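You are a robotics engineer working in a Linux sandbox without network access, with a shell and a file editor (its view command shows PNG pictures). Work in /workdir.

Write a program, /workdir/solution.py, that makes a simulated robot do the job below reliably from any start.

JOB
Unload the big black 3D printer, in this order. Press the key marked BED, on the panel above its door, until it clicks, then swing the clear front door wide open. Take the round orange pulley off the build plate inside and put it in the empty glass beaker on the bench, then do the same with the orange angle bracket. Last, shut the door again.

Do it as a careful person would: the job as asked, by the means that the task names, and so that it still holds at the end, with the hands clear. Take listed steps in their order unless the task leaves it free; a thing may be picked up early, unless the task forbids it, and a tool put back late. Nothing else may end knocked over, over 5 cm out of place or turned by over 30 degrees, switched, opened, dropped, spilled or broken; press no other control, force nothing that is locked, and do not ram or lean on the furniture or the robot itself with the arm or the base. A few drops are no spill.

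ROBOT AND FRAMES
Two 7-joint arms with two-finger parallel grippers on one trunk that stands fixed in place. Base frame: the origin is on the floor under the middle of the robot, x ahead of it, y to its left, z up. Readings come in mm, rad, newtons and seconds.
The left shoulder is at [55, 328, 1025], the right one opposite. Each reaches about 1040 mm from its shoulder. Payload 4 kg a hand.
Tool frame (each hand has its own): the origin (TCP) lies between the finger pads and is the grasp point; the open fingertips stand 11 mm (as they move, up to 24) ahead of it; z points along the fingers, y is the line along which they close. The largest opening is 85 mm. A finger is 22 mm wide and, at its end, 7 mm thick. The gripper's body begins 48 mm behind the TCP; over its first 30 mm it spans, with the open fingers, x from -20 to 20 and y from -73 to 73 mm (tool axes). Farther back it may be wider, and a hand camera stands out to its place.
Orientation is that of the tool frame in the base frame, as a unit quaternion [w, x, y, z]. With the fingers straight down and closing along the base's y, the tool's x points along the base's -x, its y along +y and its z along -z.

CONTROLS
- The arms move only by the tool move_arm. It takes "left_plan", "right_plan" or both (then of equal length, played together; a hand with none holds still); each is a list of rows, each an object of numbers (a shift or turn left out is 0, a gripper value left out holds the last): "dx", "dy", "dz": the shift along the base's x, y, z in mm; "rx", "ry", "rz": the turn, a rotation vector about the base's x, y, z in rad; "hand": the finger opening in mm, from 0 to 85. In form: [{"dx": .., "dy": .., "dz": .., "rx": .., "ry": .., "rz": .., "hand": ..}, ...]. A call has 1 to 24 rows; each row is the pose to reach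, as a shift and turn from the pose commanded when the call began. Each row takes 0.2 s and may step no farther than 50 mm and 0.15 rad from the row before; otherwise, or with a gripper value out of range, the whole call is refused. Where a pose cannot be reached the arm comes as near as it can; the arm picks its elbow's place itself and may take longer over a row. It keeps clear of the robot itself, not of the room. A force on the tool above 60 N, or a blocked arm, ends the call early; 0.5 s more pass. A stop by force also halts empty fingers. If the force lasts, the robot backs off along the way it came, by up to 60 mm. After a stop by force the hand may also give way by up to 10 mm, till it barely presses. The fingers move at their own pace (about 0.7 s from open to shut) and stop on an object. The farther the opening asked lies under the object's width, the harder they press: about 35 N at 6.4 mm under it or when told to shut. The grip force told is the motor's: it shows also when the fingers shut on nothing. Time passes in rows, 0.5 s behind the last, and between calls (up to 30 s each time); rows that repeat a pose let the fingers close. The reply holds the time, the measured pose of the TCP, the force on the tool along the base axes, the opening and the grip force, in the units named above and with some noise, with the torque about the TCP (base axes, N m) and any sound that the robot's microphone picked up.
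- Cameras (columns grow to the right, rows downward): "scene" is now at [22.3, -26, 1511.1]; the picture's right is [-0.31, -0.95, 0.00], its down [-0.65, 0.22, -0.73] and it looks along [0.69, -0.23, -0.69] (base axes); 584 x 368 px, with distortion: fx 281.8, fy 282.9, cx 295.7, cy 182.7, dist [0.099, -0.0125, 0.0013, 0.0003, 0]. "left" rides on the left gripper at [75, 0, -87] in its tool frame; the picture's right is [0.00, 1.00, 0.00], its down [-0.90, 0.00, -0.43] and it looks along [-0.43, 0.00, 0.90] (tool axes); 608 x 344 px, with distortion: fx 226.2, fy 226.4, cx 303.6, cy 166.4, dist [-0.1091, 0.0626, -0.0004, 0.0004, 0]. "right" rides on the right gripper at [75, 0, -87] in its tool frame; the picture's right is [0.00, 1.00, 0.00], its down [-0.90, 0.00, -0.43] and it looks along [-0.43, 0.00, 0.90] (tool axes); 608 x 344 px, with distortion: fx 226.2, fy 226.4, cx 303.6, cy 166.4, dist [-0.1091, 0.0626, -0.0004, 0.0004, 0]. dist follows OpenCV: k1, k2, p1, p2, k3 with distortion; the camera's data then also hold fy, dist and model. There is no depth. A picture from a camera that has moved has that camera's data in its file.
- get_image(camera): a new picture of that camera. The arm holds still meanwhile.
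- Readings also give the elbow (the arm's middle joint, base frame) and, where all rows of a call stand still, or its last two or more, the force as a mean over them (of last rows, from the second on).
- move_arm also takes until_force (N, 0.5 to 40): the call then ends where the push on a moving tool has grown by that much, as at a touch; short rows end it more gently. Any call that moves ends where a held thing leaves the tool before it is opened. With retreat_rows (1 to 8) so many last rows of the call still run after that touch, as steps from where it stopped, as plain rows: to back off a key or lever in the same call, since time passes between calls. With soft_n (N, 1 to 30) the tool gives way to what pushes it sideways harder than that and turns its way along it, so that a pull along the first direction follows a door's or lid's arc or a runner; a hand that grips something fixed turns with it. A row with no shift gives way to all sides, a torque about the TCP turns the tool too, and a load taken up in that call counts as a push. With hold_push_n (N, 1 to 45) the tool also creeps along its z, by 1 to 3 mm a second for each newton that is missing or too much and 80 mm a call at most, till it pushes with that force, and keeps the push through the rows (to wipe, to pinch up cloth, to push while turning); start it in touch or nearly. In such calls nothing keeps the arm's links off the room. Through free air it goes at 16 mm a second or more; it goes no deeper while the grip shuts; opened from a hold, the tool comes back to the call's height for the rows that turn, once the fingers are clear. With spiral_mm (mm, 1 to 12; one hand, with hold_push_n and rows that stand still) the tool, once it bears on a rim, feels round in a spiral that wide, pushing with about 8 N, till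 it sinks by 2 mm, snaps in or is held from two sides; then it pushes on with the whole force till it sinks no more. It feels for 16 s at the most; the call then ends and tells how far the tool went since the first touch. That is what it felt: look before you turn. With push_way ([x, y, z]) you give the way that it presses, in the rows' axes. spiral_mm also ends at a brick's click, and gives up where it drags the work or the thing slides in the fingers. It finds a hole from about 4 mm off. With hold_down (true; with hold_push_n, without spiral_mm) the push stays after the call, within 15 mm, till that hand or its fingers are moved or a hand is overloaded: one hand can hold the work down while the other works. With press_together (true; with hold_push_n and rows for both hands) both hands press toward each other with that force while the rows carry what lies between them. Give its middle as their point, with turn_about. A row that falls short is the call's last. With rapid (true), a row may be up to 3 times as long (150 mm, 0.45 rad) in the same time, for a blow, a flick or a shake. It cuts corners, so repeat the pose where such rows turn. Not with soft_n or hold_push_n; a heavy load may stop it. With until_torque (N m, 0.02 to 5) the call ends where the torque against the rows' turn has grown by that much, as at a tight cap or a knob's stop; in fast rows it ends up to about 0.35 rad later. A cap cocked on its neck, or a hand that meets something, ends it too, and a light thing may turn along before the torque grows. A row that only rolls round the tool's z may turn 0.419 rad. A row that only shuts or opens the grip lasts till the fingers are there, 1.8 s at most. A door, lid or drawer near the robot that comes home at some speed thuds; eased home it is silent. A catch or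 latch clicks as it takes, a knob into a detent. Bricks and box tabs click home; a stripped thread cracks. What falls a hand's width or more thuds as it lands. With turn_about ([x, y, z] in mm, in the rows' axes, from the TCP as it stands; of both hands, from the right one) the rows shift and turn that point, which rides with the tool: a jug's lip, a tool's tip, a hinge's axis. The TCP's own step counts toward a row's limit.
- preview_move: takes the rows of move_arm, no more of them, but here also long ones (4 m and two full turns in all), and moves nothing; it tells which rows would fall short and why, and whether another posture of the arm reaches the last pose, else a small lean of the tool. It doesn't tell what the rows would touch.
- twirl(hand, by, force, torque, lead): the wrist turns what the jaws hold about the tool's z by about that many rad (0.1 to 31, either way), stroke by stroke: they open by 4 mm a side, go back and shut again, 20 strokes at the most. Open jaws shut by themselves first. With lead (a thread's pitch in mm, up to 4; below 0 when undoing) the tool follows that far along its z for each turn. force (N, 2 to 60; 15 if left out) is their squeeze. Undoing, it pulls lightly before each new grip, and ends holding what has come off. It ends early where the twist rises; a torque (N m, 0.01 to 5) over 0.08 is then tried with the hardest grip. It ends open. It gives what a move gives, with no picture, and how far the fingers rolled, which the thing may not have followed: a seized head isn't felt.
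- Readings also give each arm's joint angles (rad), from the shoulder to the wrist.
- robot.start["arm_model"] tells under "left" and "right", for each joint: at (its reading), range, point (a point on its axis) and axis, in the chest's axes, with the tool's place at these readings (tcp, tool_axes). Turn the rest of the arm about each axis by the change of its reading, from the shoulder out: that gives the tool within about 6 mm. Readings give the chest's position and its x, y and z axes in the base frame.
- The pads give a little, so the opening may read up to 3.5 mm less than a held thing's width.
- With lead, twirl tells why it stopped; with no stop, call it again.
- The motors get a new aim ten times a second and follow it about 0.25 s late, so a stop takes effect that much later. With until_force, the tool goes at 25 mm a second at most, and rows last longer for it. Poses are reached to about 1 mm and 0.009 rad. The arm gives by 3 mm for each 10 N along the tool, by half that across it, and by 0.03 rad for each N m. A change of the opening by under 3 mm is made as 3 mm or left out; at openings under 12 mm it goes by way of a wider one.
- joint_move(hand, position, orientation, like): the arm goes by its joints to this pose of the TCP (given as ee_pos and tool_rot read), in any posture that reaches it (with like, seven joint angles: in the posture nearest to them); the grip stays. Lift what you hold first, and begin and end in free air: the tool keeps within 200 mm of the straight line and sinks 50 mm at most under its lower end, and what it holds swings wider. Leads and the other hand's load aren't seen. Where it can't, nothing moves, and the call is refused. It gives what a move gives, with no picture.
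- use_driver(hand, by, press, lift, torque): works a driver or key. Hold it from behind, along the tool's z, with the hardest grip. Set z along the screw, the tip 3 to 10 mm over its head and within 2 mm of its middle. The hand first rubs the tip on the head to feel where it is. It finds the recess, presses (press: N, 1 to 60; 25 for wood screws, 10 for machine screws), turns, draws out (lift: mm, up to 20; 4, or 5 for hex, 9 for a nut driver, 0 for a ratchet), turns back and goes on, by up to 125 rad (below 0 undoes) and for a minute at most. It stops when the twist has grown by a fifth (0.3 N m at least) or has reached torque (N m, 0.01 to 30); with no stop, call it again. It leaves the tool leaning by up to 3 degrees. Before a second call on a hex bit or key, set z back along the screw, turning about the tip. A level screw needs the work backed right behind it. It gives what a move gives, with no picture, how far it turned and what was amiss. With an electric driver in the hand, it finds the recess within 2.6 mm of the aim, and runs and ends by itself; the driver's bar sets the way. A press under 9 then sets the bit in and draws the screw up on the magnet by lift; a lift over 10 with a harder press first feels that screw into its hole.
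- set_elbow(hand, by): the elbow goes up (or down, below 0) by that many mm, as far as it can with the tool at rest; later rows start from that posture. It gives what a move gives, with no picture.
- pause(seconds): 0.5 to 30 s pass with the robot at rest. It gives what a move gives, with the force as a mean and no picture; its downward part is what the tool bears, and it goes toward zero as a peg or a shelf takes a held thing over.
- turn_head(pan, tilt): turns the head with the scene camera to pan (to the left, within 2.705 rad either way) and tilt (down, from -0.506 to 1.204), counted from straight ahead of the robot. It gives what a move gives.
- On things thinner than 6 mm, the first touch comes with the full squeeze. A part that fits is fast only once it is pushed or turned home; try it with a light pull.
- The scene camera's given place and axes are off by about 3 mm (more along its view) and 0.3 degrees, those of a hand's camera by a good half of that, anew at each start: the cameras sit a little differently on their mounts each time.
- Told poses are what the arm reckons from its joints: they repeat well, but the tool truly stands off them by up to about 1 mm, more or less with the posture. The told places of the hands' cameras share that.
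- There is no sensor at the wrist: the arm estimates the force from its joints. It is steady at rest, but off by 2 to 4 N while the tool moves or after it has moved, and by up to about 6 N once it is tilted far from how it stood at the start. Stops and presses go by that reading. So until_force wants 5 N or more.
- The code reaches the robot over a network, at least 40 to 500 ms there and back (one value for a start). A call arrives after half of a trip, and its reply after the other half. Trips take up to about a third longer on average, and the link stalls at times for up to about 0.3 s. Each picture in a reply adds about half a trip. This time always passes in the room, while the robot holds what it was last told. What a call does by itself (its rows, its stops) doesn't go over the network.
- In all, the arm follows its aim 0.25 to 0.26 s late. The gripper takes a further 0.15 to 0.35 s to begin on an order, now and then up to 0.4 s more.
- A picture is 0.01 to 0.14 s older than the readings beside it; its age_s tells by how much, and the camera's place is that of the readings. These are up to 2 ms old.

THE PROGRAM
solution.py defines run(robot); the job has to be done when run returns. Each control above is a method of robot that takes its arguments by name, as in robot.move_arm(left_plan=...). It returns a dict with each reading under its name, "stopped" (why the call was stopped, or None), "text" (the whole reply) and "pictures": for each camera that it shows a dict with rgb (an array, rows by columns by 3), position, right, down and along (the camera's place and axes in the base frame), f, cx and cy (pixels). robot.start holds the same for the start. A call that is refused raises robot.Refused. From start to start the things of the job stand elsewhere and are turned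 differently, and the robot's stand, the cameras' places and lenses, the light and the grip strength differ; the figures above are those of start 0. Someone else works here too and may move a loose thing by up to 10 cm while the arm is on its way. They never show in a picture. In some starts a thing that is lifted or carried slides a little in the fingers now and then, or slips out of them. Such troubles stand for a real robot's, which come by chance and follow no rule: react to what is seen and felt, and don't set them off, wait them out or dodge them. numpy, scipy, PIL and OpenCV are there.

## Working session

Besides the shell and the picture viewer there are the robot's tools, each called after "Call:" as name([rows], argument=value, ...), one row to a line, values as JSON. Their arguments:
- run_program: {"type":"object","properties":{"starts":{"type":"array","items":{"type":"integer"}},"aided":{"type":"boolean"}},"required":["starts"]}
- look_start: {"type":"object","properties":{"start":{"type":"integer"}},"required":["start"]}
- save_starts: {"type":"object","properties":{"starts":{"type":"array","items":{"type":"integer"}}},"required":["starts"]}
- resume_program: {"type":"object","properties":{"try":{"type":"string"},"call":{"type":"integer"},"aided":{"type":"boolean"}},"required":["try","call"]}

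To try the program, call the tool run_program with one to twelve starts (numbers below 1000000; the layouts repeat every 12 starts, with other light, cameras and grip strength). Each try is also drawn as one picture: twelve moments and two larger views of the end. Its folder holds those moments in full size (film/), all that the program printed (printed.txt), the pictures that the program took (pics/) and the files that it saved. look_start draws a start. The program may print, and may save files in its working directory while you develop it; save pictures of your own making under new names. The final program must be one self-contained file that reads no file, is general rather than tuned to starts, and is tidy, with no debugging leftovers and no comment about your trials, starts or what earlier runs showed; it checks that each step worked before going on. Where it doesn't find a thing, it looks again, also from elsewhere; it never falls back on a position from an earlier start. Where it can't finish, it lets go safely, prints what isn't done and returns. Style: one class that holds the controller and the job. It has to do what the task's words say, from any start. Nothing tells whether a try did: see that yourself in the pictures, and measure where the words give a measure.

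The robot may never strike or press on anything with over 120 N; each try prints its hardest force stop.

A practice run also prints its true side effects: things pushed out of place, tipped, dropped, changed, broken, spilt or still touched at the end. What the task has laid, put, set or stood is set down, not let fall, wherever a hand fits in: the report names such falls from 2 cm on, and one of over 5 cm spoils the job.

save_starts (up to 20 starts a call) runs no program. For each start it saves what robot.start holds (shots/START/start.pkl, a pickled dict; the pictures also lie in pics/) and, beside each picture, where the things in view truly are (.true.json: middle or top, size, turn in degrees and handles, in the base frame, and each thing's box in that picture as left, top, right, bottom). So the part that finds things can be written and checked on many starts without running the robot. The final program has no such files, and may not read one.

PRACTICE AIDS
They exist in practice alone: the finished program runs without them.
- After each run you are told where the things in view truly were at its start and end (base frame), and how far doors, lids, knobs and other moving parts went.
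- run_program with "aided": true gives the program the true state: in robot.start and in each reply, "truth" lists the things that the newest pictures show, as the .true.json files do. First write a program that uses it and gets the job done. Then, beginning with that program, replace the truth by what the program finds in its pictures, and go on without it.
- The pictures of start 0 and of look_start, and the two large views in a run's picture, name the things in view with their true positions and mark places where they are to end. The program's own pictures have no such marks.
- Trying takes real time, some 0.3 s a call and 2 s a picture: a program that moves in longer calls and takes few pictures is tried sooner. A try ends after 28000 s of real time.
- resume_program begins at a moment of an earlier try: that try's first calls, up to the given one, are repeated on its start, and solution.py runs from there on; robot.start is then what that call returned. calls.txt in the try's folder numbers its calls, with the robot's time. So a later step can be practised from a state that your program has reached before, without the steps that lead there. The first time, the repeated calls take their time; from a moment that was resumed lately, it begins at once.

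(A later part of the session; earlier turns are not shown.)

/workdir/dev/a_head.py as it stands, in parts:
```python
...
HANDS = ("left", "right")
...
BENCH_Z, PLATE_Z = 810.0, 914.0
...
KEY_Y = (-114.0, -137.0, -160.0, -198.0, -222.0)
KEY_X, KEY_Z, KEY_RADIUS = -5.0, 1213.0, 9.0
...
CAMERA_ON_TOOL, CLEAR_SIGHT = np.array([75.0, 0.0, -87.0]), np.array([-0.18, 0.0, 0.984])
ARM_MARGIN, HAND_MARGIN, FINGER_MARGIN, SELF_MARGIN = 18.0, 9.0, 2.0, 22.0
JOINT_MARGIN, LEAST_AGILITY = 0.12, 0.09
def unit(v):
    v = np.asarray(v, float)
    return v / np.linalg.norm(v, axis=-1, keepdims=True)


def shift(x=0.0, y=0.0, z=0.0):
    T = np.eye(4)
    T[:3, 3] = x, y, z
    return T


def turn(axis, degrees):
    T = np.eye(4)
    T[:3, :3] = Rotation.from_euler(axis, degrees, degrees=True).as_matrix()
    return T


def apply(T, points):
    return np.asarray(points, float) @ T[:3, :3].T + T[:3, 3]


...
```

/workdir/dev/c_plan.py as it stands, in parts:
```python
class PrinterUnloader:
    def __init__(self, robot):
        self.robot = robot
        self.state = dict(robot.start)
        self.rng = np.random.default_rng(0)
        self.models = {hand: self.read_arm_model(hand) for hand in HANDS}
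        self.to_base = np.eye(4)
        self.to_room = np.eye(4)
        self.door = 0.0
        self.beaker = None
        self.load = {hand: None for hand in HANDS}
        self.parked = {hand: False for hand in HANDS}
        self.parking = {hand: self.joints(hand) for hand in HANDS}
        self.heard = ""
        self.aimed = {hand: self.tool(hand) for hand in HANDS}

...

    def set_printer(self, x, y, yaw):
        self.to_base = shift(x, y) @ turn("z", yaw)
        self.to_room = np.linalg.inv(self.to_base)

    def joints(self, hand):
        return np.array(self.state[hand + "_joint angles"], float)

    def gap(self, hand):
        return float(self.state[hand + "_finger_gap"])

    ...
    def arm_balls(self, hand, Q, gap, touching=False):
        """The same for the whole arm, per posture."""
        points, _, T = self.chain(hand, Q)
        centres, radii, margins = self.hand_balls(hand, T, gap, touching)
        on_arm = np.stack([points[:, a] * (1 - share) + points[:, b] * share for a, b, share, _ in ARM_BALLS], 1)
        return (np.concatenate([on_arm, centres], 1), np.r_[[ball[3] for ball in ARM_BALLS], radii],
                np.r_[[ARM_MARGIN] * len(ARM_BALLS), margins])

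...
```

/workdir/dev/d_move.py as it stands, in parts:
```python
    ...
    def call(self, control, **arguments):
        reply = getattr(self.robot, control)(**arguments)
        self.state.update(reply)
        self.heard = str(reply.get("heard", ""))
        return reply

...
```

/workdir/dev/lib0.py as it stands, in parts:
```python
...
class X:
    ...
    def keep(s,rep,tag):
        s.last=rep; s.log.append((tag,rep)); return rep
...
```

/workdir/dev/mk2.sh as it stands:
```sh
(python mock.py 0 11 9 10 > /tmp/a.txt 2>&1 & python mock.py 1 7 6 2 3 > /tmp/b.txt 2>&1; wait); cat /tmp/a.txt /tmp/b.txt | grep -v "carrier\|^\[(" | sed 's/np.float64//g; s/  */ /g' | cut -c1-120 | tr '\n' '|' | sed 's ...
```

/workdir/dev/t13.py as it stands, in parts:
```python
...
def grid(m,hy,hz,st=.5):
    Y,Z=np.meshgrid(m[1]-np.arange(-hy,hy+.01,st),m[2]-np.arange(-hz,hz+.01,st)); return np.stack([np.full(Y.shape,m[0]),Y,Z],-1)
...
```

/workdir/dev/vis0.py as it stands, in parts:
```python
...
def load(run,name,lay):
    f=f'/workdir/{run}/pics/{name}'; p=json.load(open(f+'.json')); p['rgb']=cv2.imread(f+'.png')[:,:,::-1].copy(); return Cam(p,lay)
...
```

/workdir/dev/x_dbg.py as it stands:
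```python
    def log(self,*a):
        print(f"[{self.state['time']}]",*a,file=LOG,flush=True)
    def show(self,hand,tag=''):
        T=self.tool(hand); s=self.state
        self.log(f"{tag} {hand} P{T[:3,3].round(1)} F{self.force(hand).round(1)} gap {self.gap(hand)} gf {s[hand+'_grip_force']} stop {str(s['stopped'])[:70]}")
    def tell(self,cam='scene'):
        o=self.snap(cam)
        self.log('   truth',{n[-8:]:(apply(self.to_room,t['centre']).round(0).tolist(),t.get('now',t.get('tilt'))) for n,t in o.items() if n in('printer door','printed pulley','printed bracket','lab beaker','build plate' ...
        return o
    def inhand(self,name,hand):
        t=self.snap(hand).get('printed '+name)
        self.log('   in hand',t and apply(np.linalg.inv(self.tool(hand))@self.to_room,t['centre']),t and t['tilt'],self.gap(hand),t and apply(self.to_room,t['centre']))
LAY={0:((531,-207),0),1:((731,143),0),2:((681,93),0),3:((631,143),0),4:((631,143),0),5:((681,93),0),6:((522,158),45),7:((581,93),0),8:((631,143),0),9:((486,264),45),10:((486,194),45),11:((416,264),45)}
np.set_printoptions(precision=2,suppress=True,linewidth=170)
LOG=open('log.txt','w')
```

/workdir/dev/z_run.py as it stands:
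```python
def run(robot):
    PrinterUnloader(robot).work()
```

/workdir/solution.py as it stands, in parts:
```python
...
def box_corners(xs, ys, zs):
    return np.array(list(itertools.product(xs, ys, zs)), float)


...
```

```bash
cd /workdir/dev; cat > b_parts.py <<'EOF'


# The parts as convex pieces, with the origin in the middle of the face they were printed on.
CIRCLE = np.array([(np.cos(a), np.sin(a), 0) for a in np.linspace(0, 2 * np.pi, 24, endpoint=False)])
SHAPES = {
    "pulley": [np.vstack([22 * CIRCLE, 22 * CIRCLE + (0, 0, 20)])],
    "bracket": [box_corners((-15, 15), (20, 25), (0, 35)), box_corners((-15, 15), (-25, 25), (0, 4)),
                np.array([(x, y, z) for x in (-2, 2) for y, z in ((20, 4), (20, 31), (-16, 4))], float)],
}
BEAKER_INNER, BEAKER_OUTER, BEAKER_RIM_Z = 33.0, 36.0, BENCH_Z + 95
DOOR_OPEN = 110.0
BEAKER_SIGHTS = list(itertools.product(range(-180, 180, 30), (50, 65, 80), (0,)))

# The panel's looks: y range, z range and colour of its frame, band, key plate, display, lettering and logo.
PANEL_PAINT = [
    ((-418, 42), (1163, 1310), (0.20, 0.20, 0.20)), ((-372, 0), (1163, 1263), (0.24, 0.34, 0.36)),
    ((-242, -11), (1178, 1246), (0.55, 0.55, 0.53)), ((-93, -16), (1194.5, 1232.5), (0.15, 0.15, 0.15)),
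    ((-90.5, -18.5), (1197, 1230), (0.57, 0.62, 0.53)), ((-335, -266), (1211, 1220), (0.46, 0.5, 0.5)),
    ((-323, -266), (1195, 1202), (0.48, 0.52, 0.52)),
] + [((-362.5 + 2 * k, -341.5 - 2 * k), (1206 + 5.8 * k, 1210 + 5.8 * k), (0.65, 0.65, 0.65)) for k in range(4)]
PANEL_MIDDLE = np.array([0.0, -188.0, 1213.0])
# Patches of the panel that serve as landmarks: middle, half width, half height.
LANDMARKS = [((-2, -20, 1213), 22, 25), ((-2, -85, 1213), 16, 25), ((-3, -137, 1213), 36, 15),
             ((-3, -210, 1213), 26, 15), ((1, -352, 1216), 15, 15)]


def panel_pattern(points, blur):
    """What the panel shows on a grid of its points; blur is in steps of that grid."""
    y, z = points[..., 1], points[..., 2]
    pattern = np.zeros(points.shape, np.float32)
    for (y0, y1), (z0, z1), colour in PANEL_PAINT:
        pattern[(y0 < y) & (y < y1) & (z0 < z) & (z < z1)] = colour
    for key_y in KEY_Y:
        pattern[np.hypot(y - key_y, z - KEY_Z) < KEY_RADIUS] = 0.25
    return cv2.GaussianBlur(pattern, (0, 0), blur)


def upright_grid(middle, half_y, half_z, step):
    """Points of an upright plane in rows and columns, as seen from the front."""
    y, z = np.meshgrid(np.arange(-half_y, half_y + 0.01, step), np.arange(-half_z, half_z + 0.01, step))
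    return middle - np.stack([0 * y, y, z], -1)


# A view is a picture with "pose", the camera's frame (x right, y down, z along), and its lens.

def project(view, points):
    """The pixels at which a view shows these points; far outside for those that it can't show."""
    local = (np.asarray(points, float) - view["pose"][:3, 3]) @ view["pose"][:3, :3]
    x, y = (local[..., k] / np.maximum(local[..., 2], 1) for k in (0, 1))
    k1, k2, p1, p2, k3 = view["dist"]
    r2 = x * x + y * y
    radial = 1 + r2 * (k1 + r2 * (k2 + r2 * k3))
    bent = np.stack([x * radial + 2 * p1 * x * y + p2 * (r2 + 2 * x * x),
                     y * radial + 2 * p2 * x * y + p1 * (r2 + 2 * y * y)], -1)
    pixels = bent * view["lens"].diagonal()[:2] + view["lens"][:2, 2]
    return np.where(((r2 < 3.5) & (local[..., 2] > 1))[..., None], pixels, -1e3)


def sight_lines(view, pixels):
    flat = cv2.undistortPoints(np.asarray(pixels, float).reshape(-1, 1, 2), view["lens"], view["dist"])[:, 0]
    return unit(np.c_[flat, np.ones(len(flat))] @ view["pose"][:3, :3].T)


def sample(view, image, points, outside=0.0):
    """An image of a view, read at a grid of points."""
    pixels = project(view, points).astype(np.float32)
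    return cv2.remap(image.astype(np.float32, copy=False), pixels, None, cv2.INTER_LINEAR, borderValue=(outside,) * 3)


def hidden_by(view, balls):
    """Mask of the pixels that these balls cover."""
    height, width = view["rgb"].shape[:2]
    pixels = np.stack(np.meshgrid(np.arange(1.5, width, 4), np.arange(1.5, height, 4)), -1)
    centres = balls[:, :3] - view["pose"][:3, 3]
    along = sight_lines(view, pixels) @ centres.T
    covered = ((along > 0) & ((centres ** 2).sum(1) - along ** 2 < balls[:, 3] ** 2)).any(1)
    return cv2.resize(covered.reshape(pixels.shape[:2]).astype(np.float32), (width, height)) > 0.5


def search_panel(view, hidden):
    """Where the printer stands in the view's frame: its frame there and how well its panel matches."""
    height = np.array([0, 0, 1232])
    pattern = panel_pattern(upright_grid(PANEL_MIDDLE * (1, 1, 0) + height, 208, 64, 1), 4)
    image = np.minimum(view["rgb"], 0.8)
    image[hidden] = 0.3
    image = cv2.GaussianBlur(image, (0, 0), 1)
    eye = view["pose"][:3, 3] * (1, 1, 0)
    heading = np.degrees(np.arctan2(view["pose"][1, 2], view["pose"][0, 2]))
    strip, coarse, found = upright_grid(height, 904, 64, 8), pattern[::8, ::8].copy(), []
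    for yaw, distance in itertools.product(heading + np.arange(-70, 71, 7), np.arange(150, 1100, 12)):
        plane = shift(*eye) @ turn("z", yaw) @ shift(x=distance)
        match = cv2.matchTemplate(sample(view, image, apply(plane, strip), 0.3), coarse, cv2.TM_CCOEFF_NORMED)[0]
        found.append((match.max(), plane @ shift(y=696 - 8 * match.argmax())))
    points, fine = upright_grid(height, 208, 64, 4), pattern[::4, ::4]

    def moved(frame, change):
        return frame @ shift(*change[:2]) @ turn("z", change[2] / 3)

    def mismatch(change, frame):
        placed = apply(moved(frame, change), points)
        seen = sample(view, hidden, placed, 1) < 0.1
        if seen.mean() < 0.35:
            return 1.0
        a, b = sample(view, image, placed)[seen], fine[seen]
        a, b = a - a.mean(0), b - b.mean(0)
        return -(a * b).sum() / np.sqrt((a * a).sum() * (b * b).sum() + 1e-9) * seen.mean() ** 0.1

    fits = [(optimize.minimize(mismatch, np.zeros(3), (frame,), "Nelder-Mead",
                               options={"initial_simplex": 6 * np.eye(4, 3), "xatol": 0.2, "fatol": 1e-3}), frame)
            for _, frame in sorted(found, key=lambda item: -item[0])[:12]]
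    fit, frame = min(fits, key=lambda item: item[0].fun)
    return moved(frame, fit.x) @ shift(y=-PANEL_MIDDLE[1]), -fit.fun


def find_landmarks(view, reach):
    """The panel's landmarks within this reach of where they are expected: their points and pixels."""
    def peak(a, b, c):
        return (a - c) / (2 * (a - 2 * b + c) - 1e-9)

    grey, found = view["rgb"].mean(2), []
    for middle, half_y, half_z in LANDMARKS:
        pattern = panel_pattern(upright_grid(middle, half_y, half_z, 0.5), 2).mean(2)
        around = sample(view, grey, upright_grid(middle, half_y + reach, half_z + reach, 0.5))
        match = cv2.matchTemplate(around, pattern, cv2.TM_CCOEFF_NORMED)
        i, j = np.add(np.unravel_index(match[1:-1, 1:-1].argmax(), np.subtract(match.shape, 2)), 1)
        seen = np.add(middle, (0, reach - (j + peak(*match[i, j - 1:j + 2])) / 2,
                               reach - (i + peak(*match[i - 1:i + 2, j])) / 2))
        if match[i, j] > 0.62 and sample(view, np.ones_like(grey), upright_grid(seen, half_y, half_z, 2)).min() > 0.99:
            found.append((*middle, *project(view, seen)))
    return np.reshape(found, (-1, 5))


EOF
cat > e_see.py <<'EOF'
    # ---------------------------------------------------------------- seeing

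    def snap(self, camera):
        picture = self.call("get_image", camera=camera)["pictures"][camera]
        self.keep(picture,camera) #DBG
        return self.as_shot(picture, camera)

    @staticmethod
    def as_shot(picture, camera):
        told = shift(*picture["position"])
        told[:3, :3] = Rotation.from_matrix(np.array([picture[k] for k in ("right", "down", "along")]).T).as_matrix()
        lens = np.array([[picture["f"], 0, picture["cx"] - 0.5],
                         [0, picture.get("fy", picture["f"]), picture["cy"] - 0.5], [0, 0, 1]])
        return {"camera": camera, "told": told, "lens": lens, "dist": np.array(picture.get("dist", np.zeros(5)), float),
                "rgb": np.sqrt(np.asarray(picture["rgb"], np.float32) / 255)}

    def view(self, shot, to_room=None, mount=None):
        """A shot with its camera's pose in the printer's frame, corrected for how the camera sits on its mount."""
        mount = self.mounts[shot["camera"]] if mount is None else mount
        correction = shift(*mount[:3])
        correction[:3, :3] = Rotation.from_rotvec(np.radians(mount[3:])).as_matrix()
        return {**shot, "pose": (self.to_room if to_room is None else to_room) @ shot["told"] @ correction}

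    def arms_in(self, view):
        balls = [self.arm_balls(hand, self.joints(hand), self.gap(hand)) for hand in HANDS]
        return hidden_by(view, np.vstack([np.c_[centres[0], radii] for centres, radii, _ in balls]))
EOF
sed -i 's/        self.heard = ""/        self.heard = ""\n        self.mounts = {camera: np.zeros(6) for camera in HANDS + ("scene",)}\n        self.sightings = []/' c_plan.py
cat > t14.py <<'EOF'
import pickle,time,types,sys,glob
exec(''.join(open(f).read() for f in('a_head.py','b_parts.py','c_plan.py','d_move.py','e_see.py','x_dbg.py')))
for s in sorted((int(p.split('/')[-1]) for p in glob.glob('../shots/*')),key=lambda s:s%12):
    u=PrinterUnloader(types.SimpleNamespace(start=pickle.load(open(f'../shots/{s}/start.pkl','rb'))))
    t=time.time(); v=u.view(u.as_shot(u.state['pictures']['scene'],'scene')); h=u.arms_in(v); F,q=search_panel(v,h)
    (x,y),yaw=LAY[s%12]; D=np.linalg.inv(shift(x,y)@turn('z',yaw))@F
    print(s%12,s,'err',(apply(D,PANEL_MIDDLE)-PANEL_MIDDLE)[:2].round(1),round(np.degrees(np.arctan2(D[1,0],D[0,0])),1),'q',round(q,2),round(time.time()-t,1))
EOF
python t14.py
```

```text
Traceback (most recent call last):
  File "/workdir/dev/t14.py", line 2, in <module>
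    exec(''.join(open(f).read() for f in('a_head.py','b_parts.py','c_plan.py','d_move.py','e_see.py','x_dbg.py')))
    ~~~~^^^^^^^^^^^^^^^^^^^^^^^^^^^^^^^^^^^^^^^^^^^^^^^^^^^^^^^^^^^^^^^^^^^^^^^^^^^^^^^^^^^^^^^^^^^^^^^^^^^^^^^^^^
  File "<string>", line 142, in <module>
NameError: name 'box_corners' is not defined
```

```bash
cd /workdir/dev; python - <<'EOF'
s=open('b_parts.py').read()
s='''

def box_corners(xs, ys, zs):
    return np.array(list(itertools.product(xs, ys, zs)), float)
'''+s
open('b_parts.py','w').write(s)
EOF
python t14.py
```

```text
0 84 err [-0.6 -1.5] 0.3 q 0.91 4.2
0 48 err [-4.4 -1.4] -0.1 q 0.9 4.0
0 60 err [0.9 3.2] -0.1 q 0.89 4.0
0 72 err [-11.7   5.1] 0.3 q 0.9 4.2
0 0 err [-3.6 -1.3] -0.4 q 0.9 4.5
0 96 err [2.2 2.9] 0.0 q 0.91 4.5
1 49 err [-2.9 -4.8] 0.0 q 0.97 4.4
1 61 err [ 9.6 -1.3] -0.8 q 0.96 4.2
1 1 err [3.  1.7] -0.2 q 0.97 4.2
2 62 err [-4.1 -2.5] 0.5 q 0.95 4.3
2 2 err [12.3 -3.4] -1.2 q 0.93 4.3
2 50 err [-8.4  9.1] 0.3 q 0.93 4.1
3 3 err [-9.2  4.8] 0.3 q 0.97 3.8
4 4 err [ 9.4 -3.8] -0.3 q 0.96 4.0
5 5 err [-10.7   3.6] 0.7 q 0.97 4.1
5 53 err [ 6.9 -1.1] 0.1 q 0.95 4.2
6 54 err [-8.5 -0.4] 0.1 q 0.98 4.0
6 6 err [-6.2 -0.3] 0.1 q 0.97 4.0
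6 66 err [  5.7 -12.6] -1.0 q 0.96 4.2
7 55 err [ 2.3 -5.7] -0.3 q 0.96 4.0
7 7 err [ 1.1 -2.6] 0.5 q 0.96 4.1
8 8 err [4.1 0.3] -0.2 q 0.9 4.2
9 9 err [ 5.4 -3.8] 0.1 q 0.96 3.9
9 57 err [-4.6  3.9] 0.4 q 0.98 4.0
10 10 err [-8.6  2.2] 0.2 q 0.96 3.9
10 58 err [-3.6  3.3] 0.6 q 0.98 4.1
11 11 err [-5.  -0.6] 0.0 q 0.97 3.7
11 59 err [ 0.9 -1.2] 0.1 q 0.96 3.7
```

```bash
cd /workdir/dev; cat >> e_see.py <<'EOF'

    def survey(self, shots):
        """Refines the printer's place and the hand cameras' mounts by these further shots of the panel."""
        earlier = self.sightings
        for reach in (24, 8):
            found = [(shot, find_landmarks(self.view(shot), reach)) for shot in shots]
            self.sightings = earlier + [(shot, marks) for shot, marks in found if len(marks) >= 3]
            if len(self.sightings) == len(earlier):
                return False
            self.adjust()
        return True

    def adjust(self):
        def unpack(x):
            return self.to_base @ shift(*x[:2]) @ turn("z", x[2]), dict(zip(HANDS, x[3:].reshape(2, 6)))

        def misfits(x):
            to_base, mounts = unpack(x)
            off = np.concatenate([
                (project(self.view(shot, np.linalg.inv(to_base), mounts[shot["camera"]]), marks[:, :3]) - marks[:, 3:])
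                for shot, marks in self.sightings]).ravel() / 0.4
            return np.r_[off / (1 + (off / 2) ** 2) ** 0.25, x[:3] / (10, 10, 1), x[3:] / np.tile(MOUNT_SPREAD, 2)]

        fit = optimize.least_squares(misfits, np.zeros(15), method="lm")
        to_base, mounts = unpack(fit.x)
        self.set_printer(to_base)
        self.mounts.update(mounts)
        self.fitq=(round(fit.cost,1),len(fit.fun)-15) #DBG
EOF
python - <<'EOF'
import re
s=open('c_plan.py').read()
s=s.replace('''    def set_printer(self, x, y, yaw):
        self.to_base = shift(x, y) @ turn("z", yaw)
        self.to_room = np.linalg.inv(self.to_base)''','''    def set_printer(self, to_base):
        self.to_base, self.to_room = to_base, np.linalg.inv(to_base)''')
open('c_plan.py','w').write(s)
s=open('a_head.py').read()
s=s.replace("ARM_MARGIN, HAND_MARGIN","MOUNT_SPREAD = np.array([1.8, 1.8, 4.0, 0.2, 0.2, 0.2])\nARM_MARGIN, HAND_MARGIN",1)
open('a_head.py','w').write(s)
for f in('mock.py','off.py'):
    s=open(f).read(); s=re.sub(r"set_printer\(\*LAY\[(.*?)\]\[0\],LAY\[.*?\]\[1\]\)",r"set_printer(shift(*LAY[\1][0])@turn('z',LAY[\1][1]))",s); open(f,'w').write(s)
EOF
cat > data2.py <<'EOF'
import pickle,time,types,sys,glob,os
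os.chdir('/workdir/dev')
exec(''.join(open(f).read() for f in('a_head.py','b_parts.py','c_plan.py','d_move.py','e_see.py','g_job.py','x_dbg.py')))
def snaps(run):
    out=[]
    with open(f'/workdir/runs/{run}/snaps.pkl','rb') as f:
        while True:
            try: d=pickle.load(f)
            except EOFError: break
            d['run']=run; d['k']=len(out); out.append(d)
    return out
def runs(pat='015_*'): return sorted(p.split('/')[-2] for p in glob.glob(f'/workdir/runs/{pat}/snaps.pkl'))
def shot(d):
    p=dict(d['p']); p['rgb']=cv2.imdecode(p['rgb'],1); return PrinterUnloader.as_shot(p,d['cam'])
def trueframe(run):
    (x,y),yaw=LAY[int(run.split('start')[1])%12]; return shift(x,y)@turn('z',yaw)
def fresh(run):
    u=PrinterUnloader(types.SimpleNamespace(start=pickle.load(open(f"../shots/{int(run.split('start')[1])%12}/start.pkl",'rb')))); u.set_printer(trueframe(run)); u.log=print; return u
def perr(u,run):
    D=np.linalg.inv(trueframe(run))@u.to_base; return np.r_[(apply(D,PANEL_MIDDLE)-PANEL_MIDDLE)[:2],np.degrees(np.arctan2(D[1,0],D[0,0]))].round(2)
def save(f,im): cv2.imwrite('/workdir/pics/'+f,np.ascontiguousarray(im[:,:,::-1]))
EOF
cat > t15.py <<'EOF'
exec(open('data2.py').read())
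rng=np.random.default_rng(0)
for r in runs('016_*'):
  for h in HANDS:
    S=[shot(d) for d in snaps(r) if d['cam']==h]
    if not S: continue
    for sel in([0,1,2,3],[0,2],[1],[3]):
        u=fresh(r); u.set_printer(u.to_base@shift(*rng.normal(0,8,2))@turn('z',rng.normal(0,.6)))
        ok=u.survey([S[k] for k in sel]); print(r[4:],h[0],len(sel),ok,perr(u,r),u.mounts[h].round(2),u.fitq)
EOF
python t15.py | sed 's/np.float64//; s/  */ /g'
```

```text
start36 r 4 True [ 0.81 -1.62 -0.2 ] [ 0.61 2.12 -0.7 -0.1 -0.14 0.35] ((9.3), 40)
start36 r 2 True [ 1.12 -1.53 0.07] [ 0.79 1.88 -0.93 -0.12 -0.16 0.14] ((4.3), 20)
start36 r 1 True [ 3.48 -0.65 0.01] [-0. 0.13 1.04 -0.01 -0.26 0.18] ((3.2), 10)
start36 r 1 True [ 3.84 -0.78 0.17] [ 0.01 0.16 0.81 -0.01 -0.12 0.07] ((2.2), 10)
start37 l 4 True [-0.54 -2.23 -0.21] [ 0.67 -0.49 0.05 -0.12 0.21 -0.08] ((6.0), 40)
start37 l 2 True [-0.42 -2.23 -0.27] [ 1.03 -0.23 -0.01 -0.07 0.12 -0.06] ((3.0), 20)
start37 l 1 True [-0.81 -1.28 -0.06] [-0.01 -0.01 -0.02 0. 0.12 -0.14] ((1.7), 10)
start37 l 1 True [-0.21 -0.32 -0.41] [ 0.01 0.03 0.23 -0. 0.06 -0.07] ((0.7), 10)
start37 r 4 True [0.99 0.89 0.01] [-0.18 0.41 7.96 -0.12 -0.02 0.12] ((11.8), 38)
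start37 r 2 True [0.99 0.89 0.03] [ 0.12 0.51 8.03 -0.13 -0.07 0.08] ((6.2), 20)
start37 r 1 True [0.7 0.38 0.25] [-0. 1. 7.15 -0.07 0.05 -0.04] ((4.7), 8)
start37 r 1 True [0.21 0.64 0.07] [ 0.01 1.03 7.45 -0.08 -0.03 0.02] ((3.3), 10)
start38 l 4 True [-1.2 -0.42 -0.18] [-0.42 0.83 3.28 -0.2 0.2 -0.03] ((8.9), 40)
start38 l 2 True [-1.03 -0.41 -0.13] [ 0.3 1.01 3.13 -0.15 0.07 -0.07] ((3.8), 20)
start38 l 1 True [-0.64 -0.7 -0.01] [-0. 0.9 3.91 -0.04 0.11 -0.13] ((3.1), 10)
start38 l 1 True [-0.25 0.15 -0.09] [-0.01 1.03 4.19 -0.09 0.02 -0.04] ((2.1), 10)
start38 r 4 True [ 0.93 0.71 -0.18] [ 0.45 -0. -0.53 -0.2 0.09 0.06] ((8.3), 40)
start38 r 2 True [ 1.09 0.53 -0.13] [ 0.91 0.04 -0.68 -0.17 0.03 0.02] ((5.3), 20)
start38 r 1 True [ 1.53 1.48 -0.08] [ 0.01 0.07 -0.03 -0. -0.01 -0.01] ((2.2), 10)
start38 r 1 True [ 2.48 2.01 -0.17] [ 0.02 0.04 0.37 -0. -0.02 0.02] ((0.9), 10)
start42 r 4 True [ 0.27 -0.5 -0.28] [ 0.78 0.27 1.24 -0.1 0.09 0.14] ((8.4), 38)
start42 r 2 True [ 0.43 -0.55 -0.2 ] [ 1.19 0.37 1.14 -0.07 0.01 0.05] ((3.0), 20)
start42 r 1 True [ 0.47 0.43 -0.03] [-0.01 0.2 1.82 -0.01 0.07 -0.04] ((1.1), 8)
start42 r 1 True [ 1.1 1.84 -0.09] [ 0.01 0.22 1.09 -0.02 -0.09 0.05] ((1.8), 10)
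start43 r 4 True [ 0.63 -1.21 -0.28] [ 0.82 0.48 -1.07 -0.06 0.21 0.03] ((9.4), 38)
start43 r 2 True [ 0.63 -1.17 -0.24] [ 1.3 0.44 -1.06 -0.08 0.11 0.01] ((4.3), 20)
start43 r 1 True [ 0.38 0.17 -0.35] [-0.02 0.02 0.21 -0.01 0.01 -0.01] ((2.6), 8)
start43 r 1 True [ 0.87 1.13 -0.29] [ 0. -0.08 -0.64 -0. 0.03 -0.02] ((1.6), 10)
start47 r 4 True [ 0.25 0.97 -0.07] [ 1.38 1.31 -0.82 0.03 0.14 0.04] ((8.2), 38)
start47 r 2 True [ 0.21 1.03 -0.01] [ 1.46 0.78 -1.03 -0.09 0.1 0.03] ((4.2), 20)
start47 r 1 True [1.07 3.17 0.05] [-0.01 0.02 0.2 -0. 0.01 -0. ] ((2.0), 8)
start47 r 1 True [ 0.69 3.63 -0.06] [-0.01 0.01 -0.06 -0. 0. -0.01] ((1.4), 10)
```

```bash
cd /workdir/dev; cat > t16.py <<'EOF'
exec(open('data2.py').read())
G=[]
for r in runs('016_*')+runs('015_*'):
  for h in HANDS:
    S=[shot(d) for d in snaps(r) if d['cam']==h]
    u=fresh(r); S=[s for s in S if np.linalg.norm(u.view(s)['pose'][:3,3]-PANEL_MIDDLE)<420 and u.view(s)['pose'][0,3]<-120]
    if not S: continue
    if u.survey(S) and len(u.sightings)>=3: G.append((r,h,u.sightings,u.mounts[h].copy())); print(r,h,len(u.sightings),perr(u,r),u.mounts[h].round(2),u.fitq)
n=len(G); LM=np.array([m for m,_,_ in LANDMARKS],float); U=fresh(G[0][0])
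def f(x):
    out=[x[:15]/np.array([[2,3,3],[2,3,3],[2,.5,.5],[2,.7,.5],[3,3,3]]).ravel()]
    for i,(r,h,sg,_) in enumerate(G):
        e=x[17+9*i:26+9*i]; out.append(e/np.r_[MOUNT_SPREAD,.8,.8,.8]); tr=shift(*e[6:])@np.linalg.inv(trueframe(r))
        for s,m in sg:
            k=cdist(m[:,:3],LM).argmin(1); out.append(((project(U.view(s,tr,e[:6]),m[:,:3]+x[:15].reshape(5,3)[k])+x[15:17]-m[:,3:])/.3).ravel())
    return np.concatenate(out)
r=optimize.least_squares(f,np.zeros(17+9*n),loss='soft_l1',f_scale=2); x=r.x
print(r.cost,len(r.fun),x[15:17]); print(x[:15].reshape(5,3)); E=x[17:].reshape(n,9); print(E.mean(0),E.std(0))
EOF
time python t16.py | sed 's/np.float64//; s/  */ /g'
```

```text
016_start36 right 4 [ 0.81 -1.62 -0.2 ] [ 0.61 2.12 -0.71 -0.1 -0.14 0.35] ((9.3), 40)
016_start37 left 4 [-0.55 -2.24 -0.21] [ 0.69 -0.49 0.02 -0.13 0.21 -0.08] ((6.4), 40)
016_start37 right 4 [0.98 0.86 0. ] [-0.16 0.38 7.95 -0.13 -0.02 0.12] ((11.4), 38)
016_start38 left 4 [-1.19 -0.42 -0.18] [-0.42 0.84 3.28 -0.2 0.2 -0.03] ((8.9), 40)
016_start38 right 4 [ 0.94 0.67 -0.18] [ 0.47 0.02 -0.53 -0.2 0.09 0.07] ((8.6), 40)
016_start42 right 4 [ 0.28 -0.51 -0.29] [ 0.79 0.26 1.24 -0.1 0.09 0.14] ((8.3), 38)
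016_start43 right 4 [ 0.6 -1.11 -0.28] [ 0.75 0.47 -1.06 -0.06 0.2 0.03] ((9.6), 38)
016_start47 right 4 [ 0.24 0.96 -0.07] [ 1.42 1.32 -0.84 0.03 0.13 0.05] ((8.3), 38)
42.897088499845864 399 [-0.49 -0.55]
[[-0.09 -0.76 0.62]
 [-0.21 0.28 0.67]
 [ 1.07 0.13 -0.15]
 [ 0.53 0.11 0.04]
 [-0.1 0.16 0.32]]
[-0.33 0.32 1.16 0. 0.05 0.01 -0. -0.06 0.02] [0.86 0.8 2.95 0.07 0.11 0.13 0.54 0.61 0.17]
real	0m10.005s
user	0m10.808s
sys	0m0.489s
```

```bash
cd /workdir/dev; python - <<'EOF'
s=open('b_parts.py').read()
a=s.index('PANEL_PAINT = ['); b=s.index('PANEL_MIDDLE =')
s=s[:a]+'''PANEL_PAINT = [
    ((-418, 42), (1163, 1310), (0.20, 0.20, 0.20)), ((-372, -1), (1163, 1263), (0.24, 0.34, 0.36)),
    ((-242, -11.7), (1178, 1246), (0.55, 0.55, 0.53)), ((-92.7, -16.7), (1195.2, 1233.2), (0.15, 0.15, 0.15)),
    ((-90.2, -19.2), (1197.7, 1230.7), (0.57, 0.62, 0.53)), ((-335, -266), (1211, 1220), (0.46, 0.5, 0.5)),
    ((-323, -266), (1195, 1202), (0.48, 0.52, 0.52)),
] + [((-362.3 + 2 * k, -341.3 - 2 * k), (1206.3 + 5.8 * k, 1210.3 + 5.8 * k), (0.65, 0.65, 0.65)) for k in range(4)]
'''+s[b:]
s=s.replace("((-3, -137, 1213), 36, 15)","((-2, -137, 1213), 36, 15)").replace("((-3, -210, 1213), 26, 15)","((-2.5, -210, 1213), 26, 15)")
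open('b_parts.py','w').write(s)
EOF
cat > t17.py <<'EOF'
exec(open('data2.py').read())
rows=[]
for r in [runs()[i] for i in (0,2,5,8)]:
    S=snaps(r); ds=[d for d in S if d['tag'][0]=='look_at']; ih=[d for d in S if d['tag'][0]=='inhand']
    k=[i for i,d in enumerate(ih) if d['k']>ds[6]['k']]
    sel=[ds[2],ih[0],ih[2],ih[k[0]],ih[k[2]]]
    rows.append(np.hstack([cv2.imdecode(d['p']['rgb'],1)[20:300,124:484] for d in sel]))
save('m.png',np.vstack(rows))
EOF
python t17.py
```

```text
(no output)
```

View /workdir/pics/m.png

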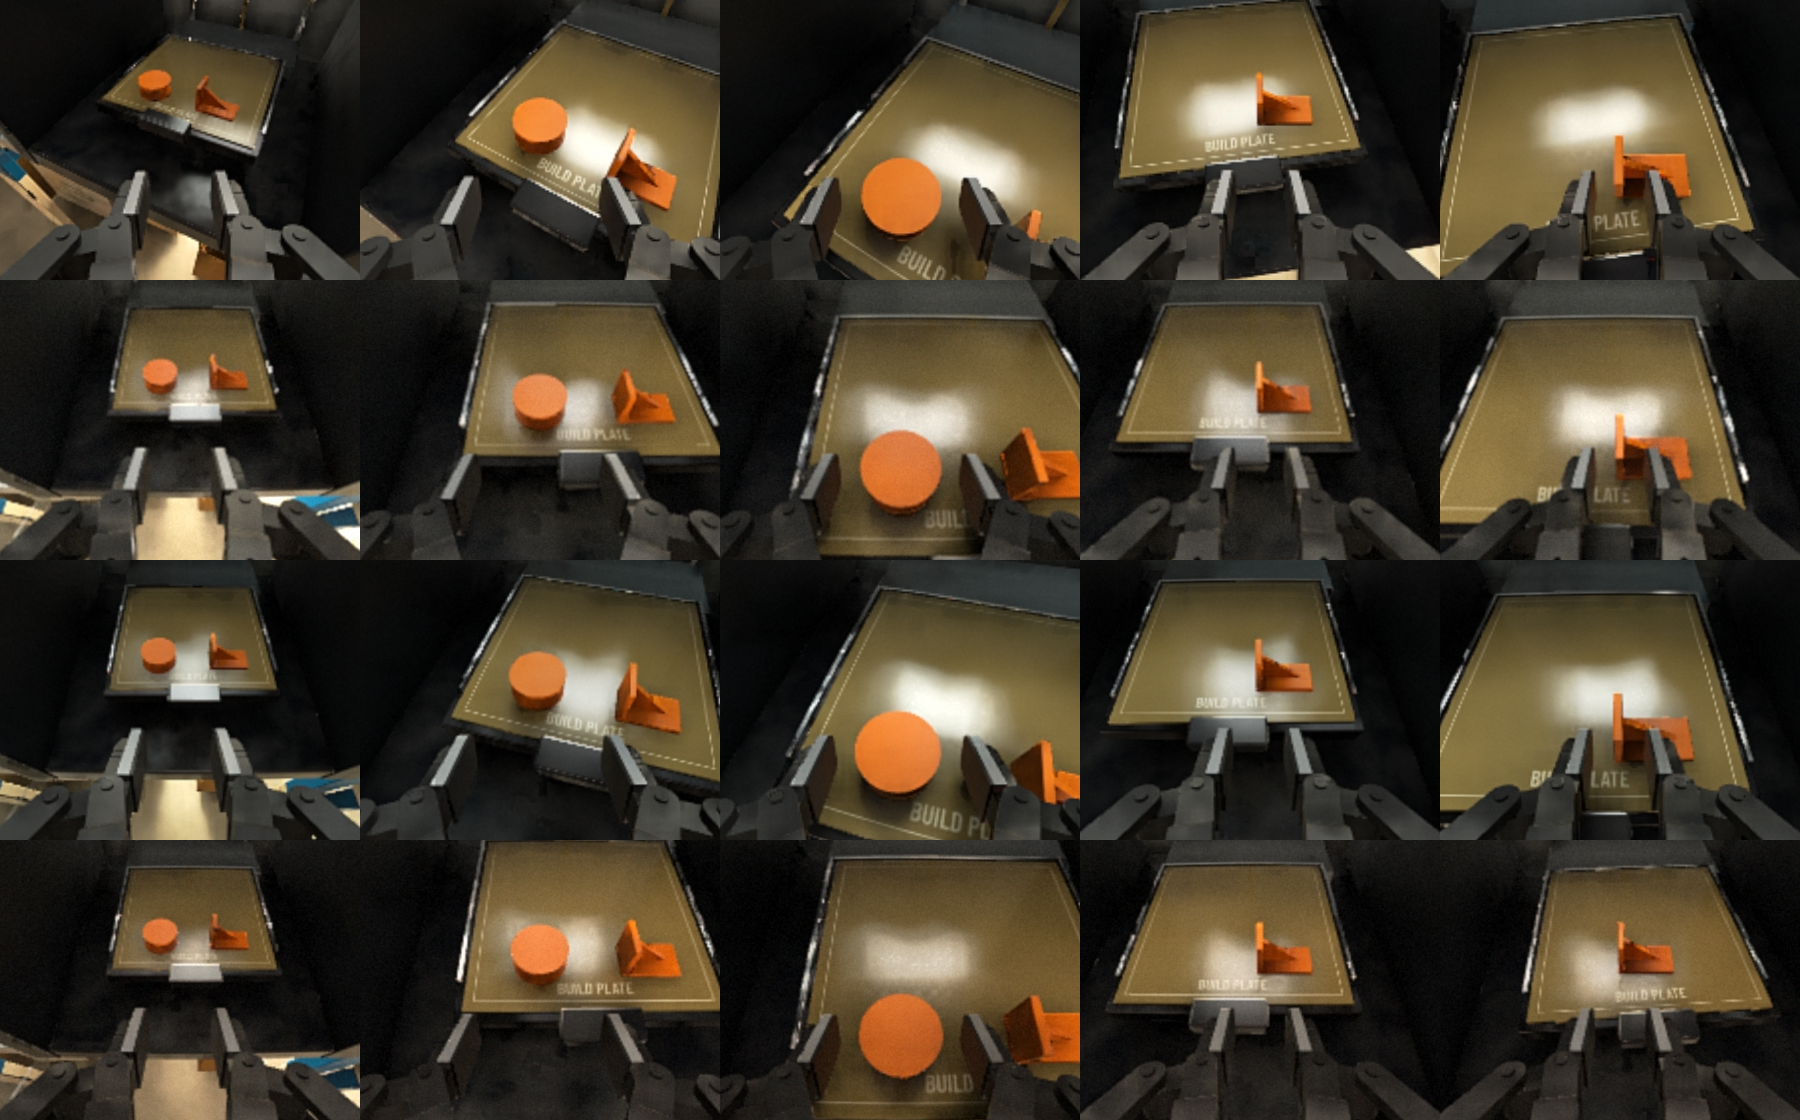

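```bash
cd /workdir/dev; cat > t18.py <<'EOF'
exec(open('data2.py').read())
rows=[]
for r in [runs()[i] for i in (0,2,5,6,8)]:
    S=snaps(r); ds=[d for d in S if d['tag'][0]=='look_at']; ih=[d for d in S if d['tag'][0]=='inhand']
    sel=[ih[0],ds[4],ds[-1],ih[-2],ih[-1]]
    row=[]
    for d in sel:
        im=cv2.imdecode(d['p']['rgb'],1).astype('float32'); im=cv2.GaussianBlur(im,(0,0),.6); ratio=(im[...,0]-im[...,1])/(im[...,0]+12)
        row.append(cv2.applyColorMap(np.clip(ratio/.6*255,0,255).astype('uint8'),cv2.COLORMAP_TURBO)[40:250,130:490,::-1])
    rows.append(np.hstack(row))
save('m.png',np.vstack(rows))
EOF
python t18.py
```

```text
(no output)
```

View /workdir/pics/m.png

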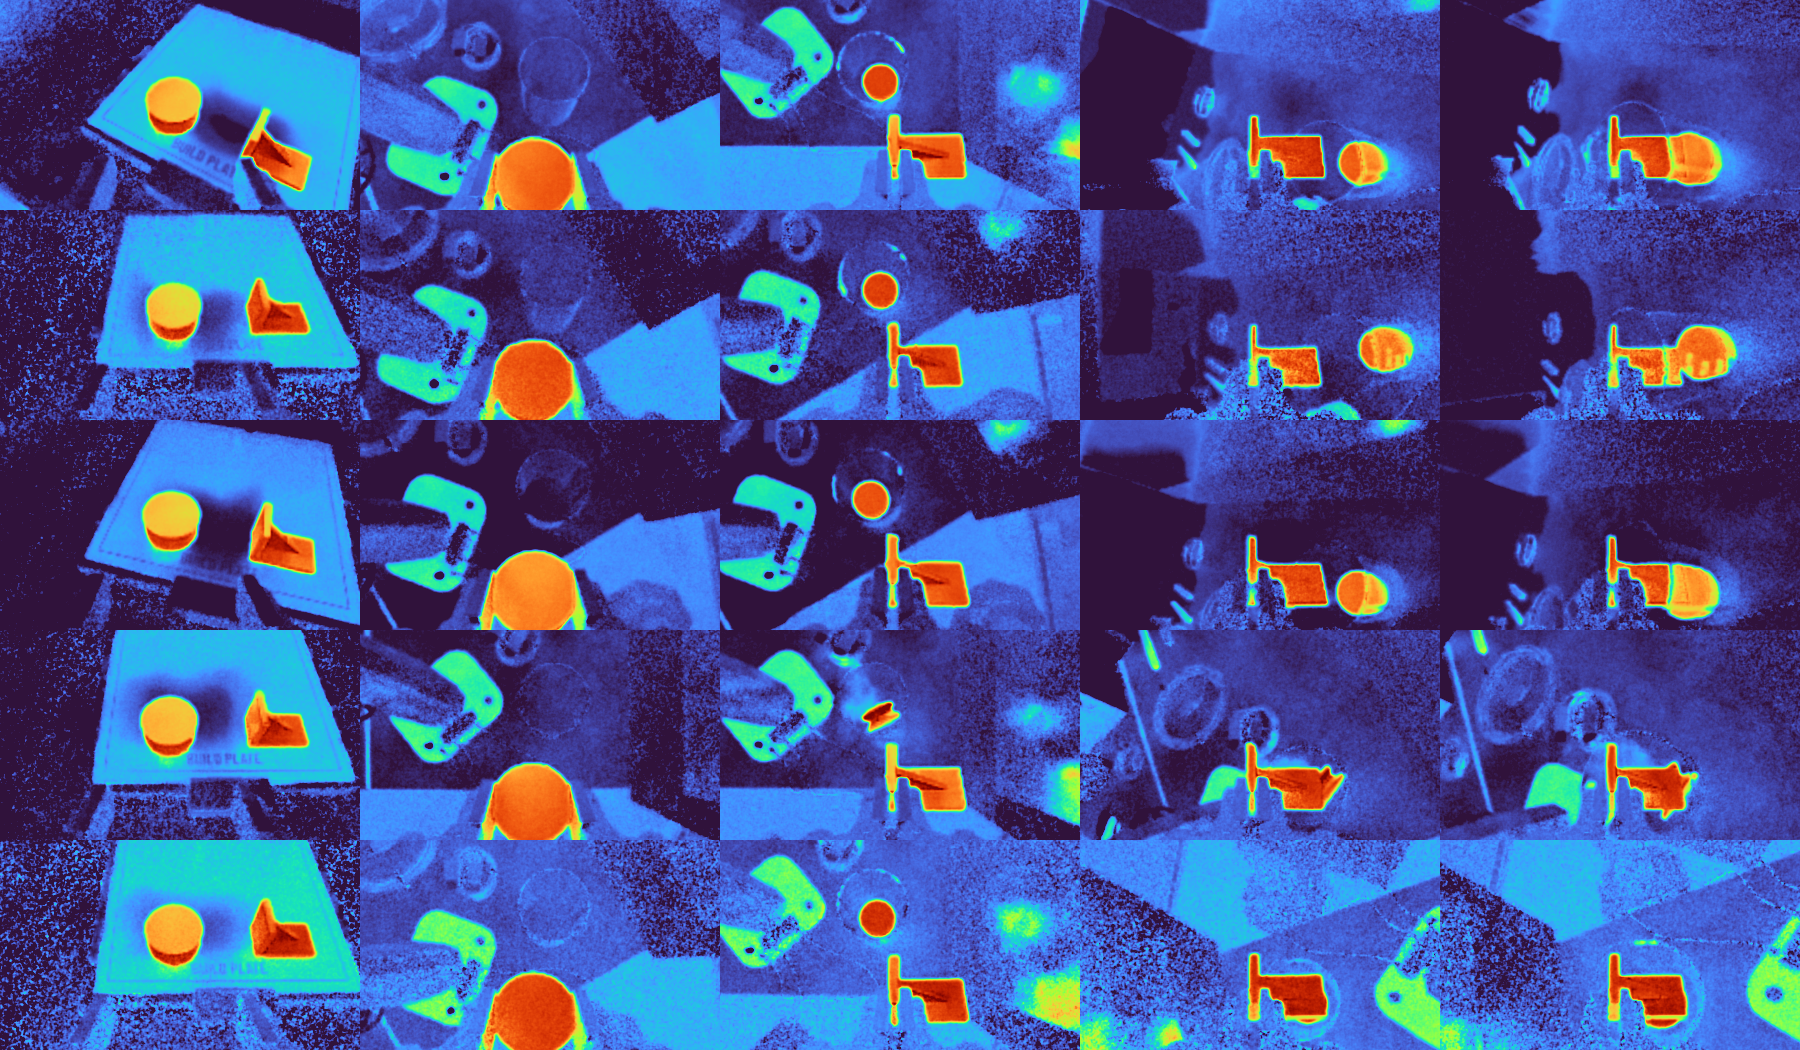

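```bash
cd /workdir/dev; cat > t19.py <<'EOF'
exec(open('data2.py').read())
rows=[]
for r in [runs()[i] for i in (0,1,2,4,6,8)]:
    S=snaps(r); ih=[d for d in S if d['tag'][0]=='inhand']; tl=[d for d in S if d['tag'][0]=='tell']
    sel=[S[tl[0]['k']-2],tl[0],S[tl[1]['k']-2],tl[1]]
    rows.append(np.hstack([(255*shot(d)['rgb']).astype('uint8')[40:270,84:524] for d in sel]))
save('m.png',np.vstack(rows))
EOF
python t19.py
```

```text
(no output)
```

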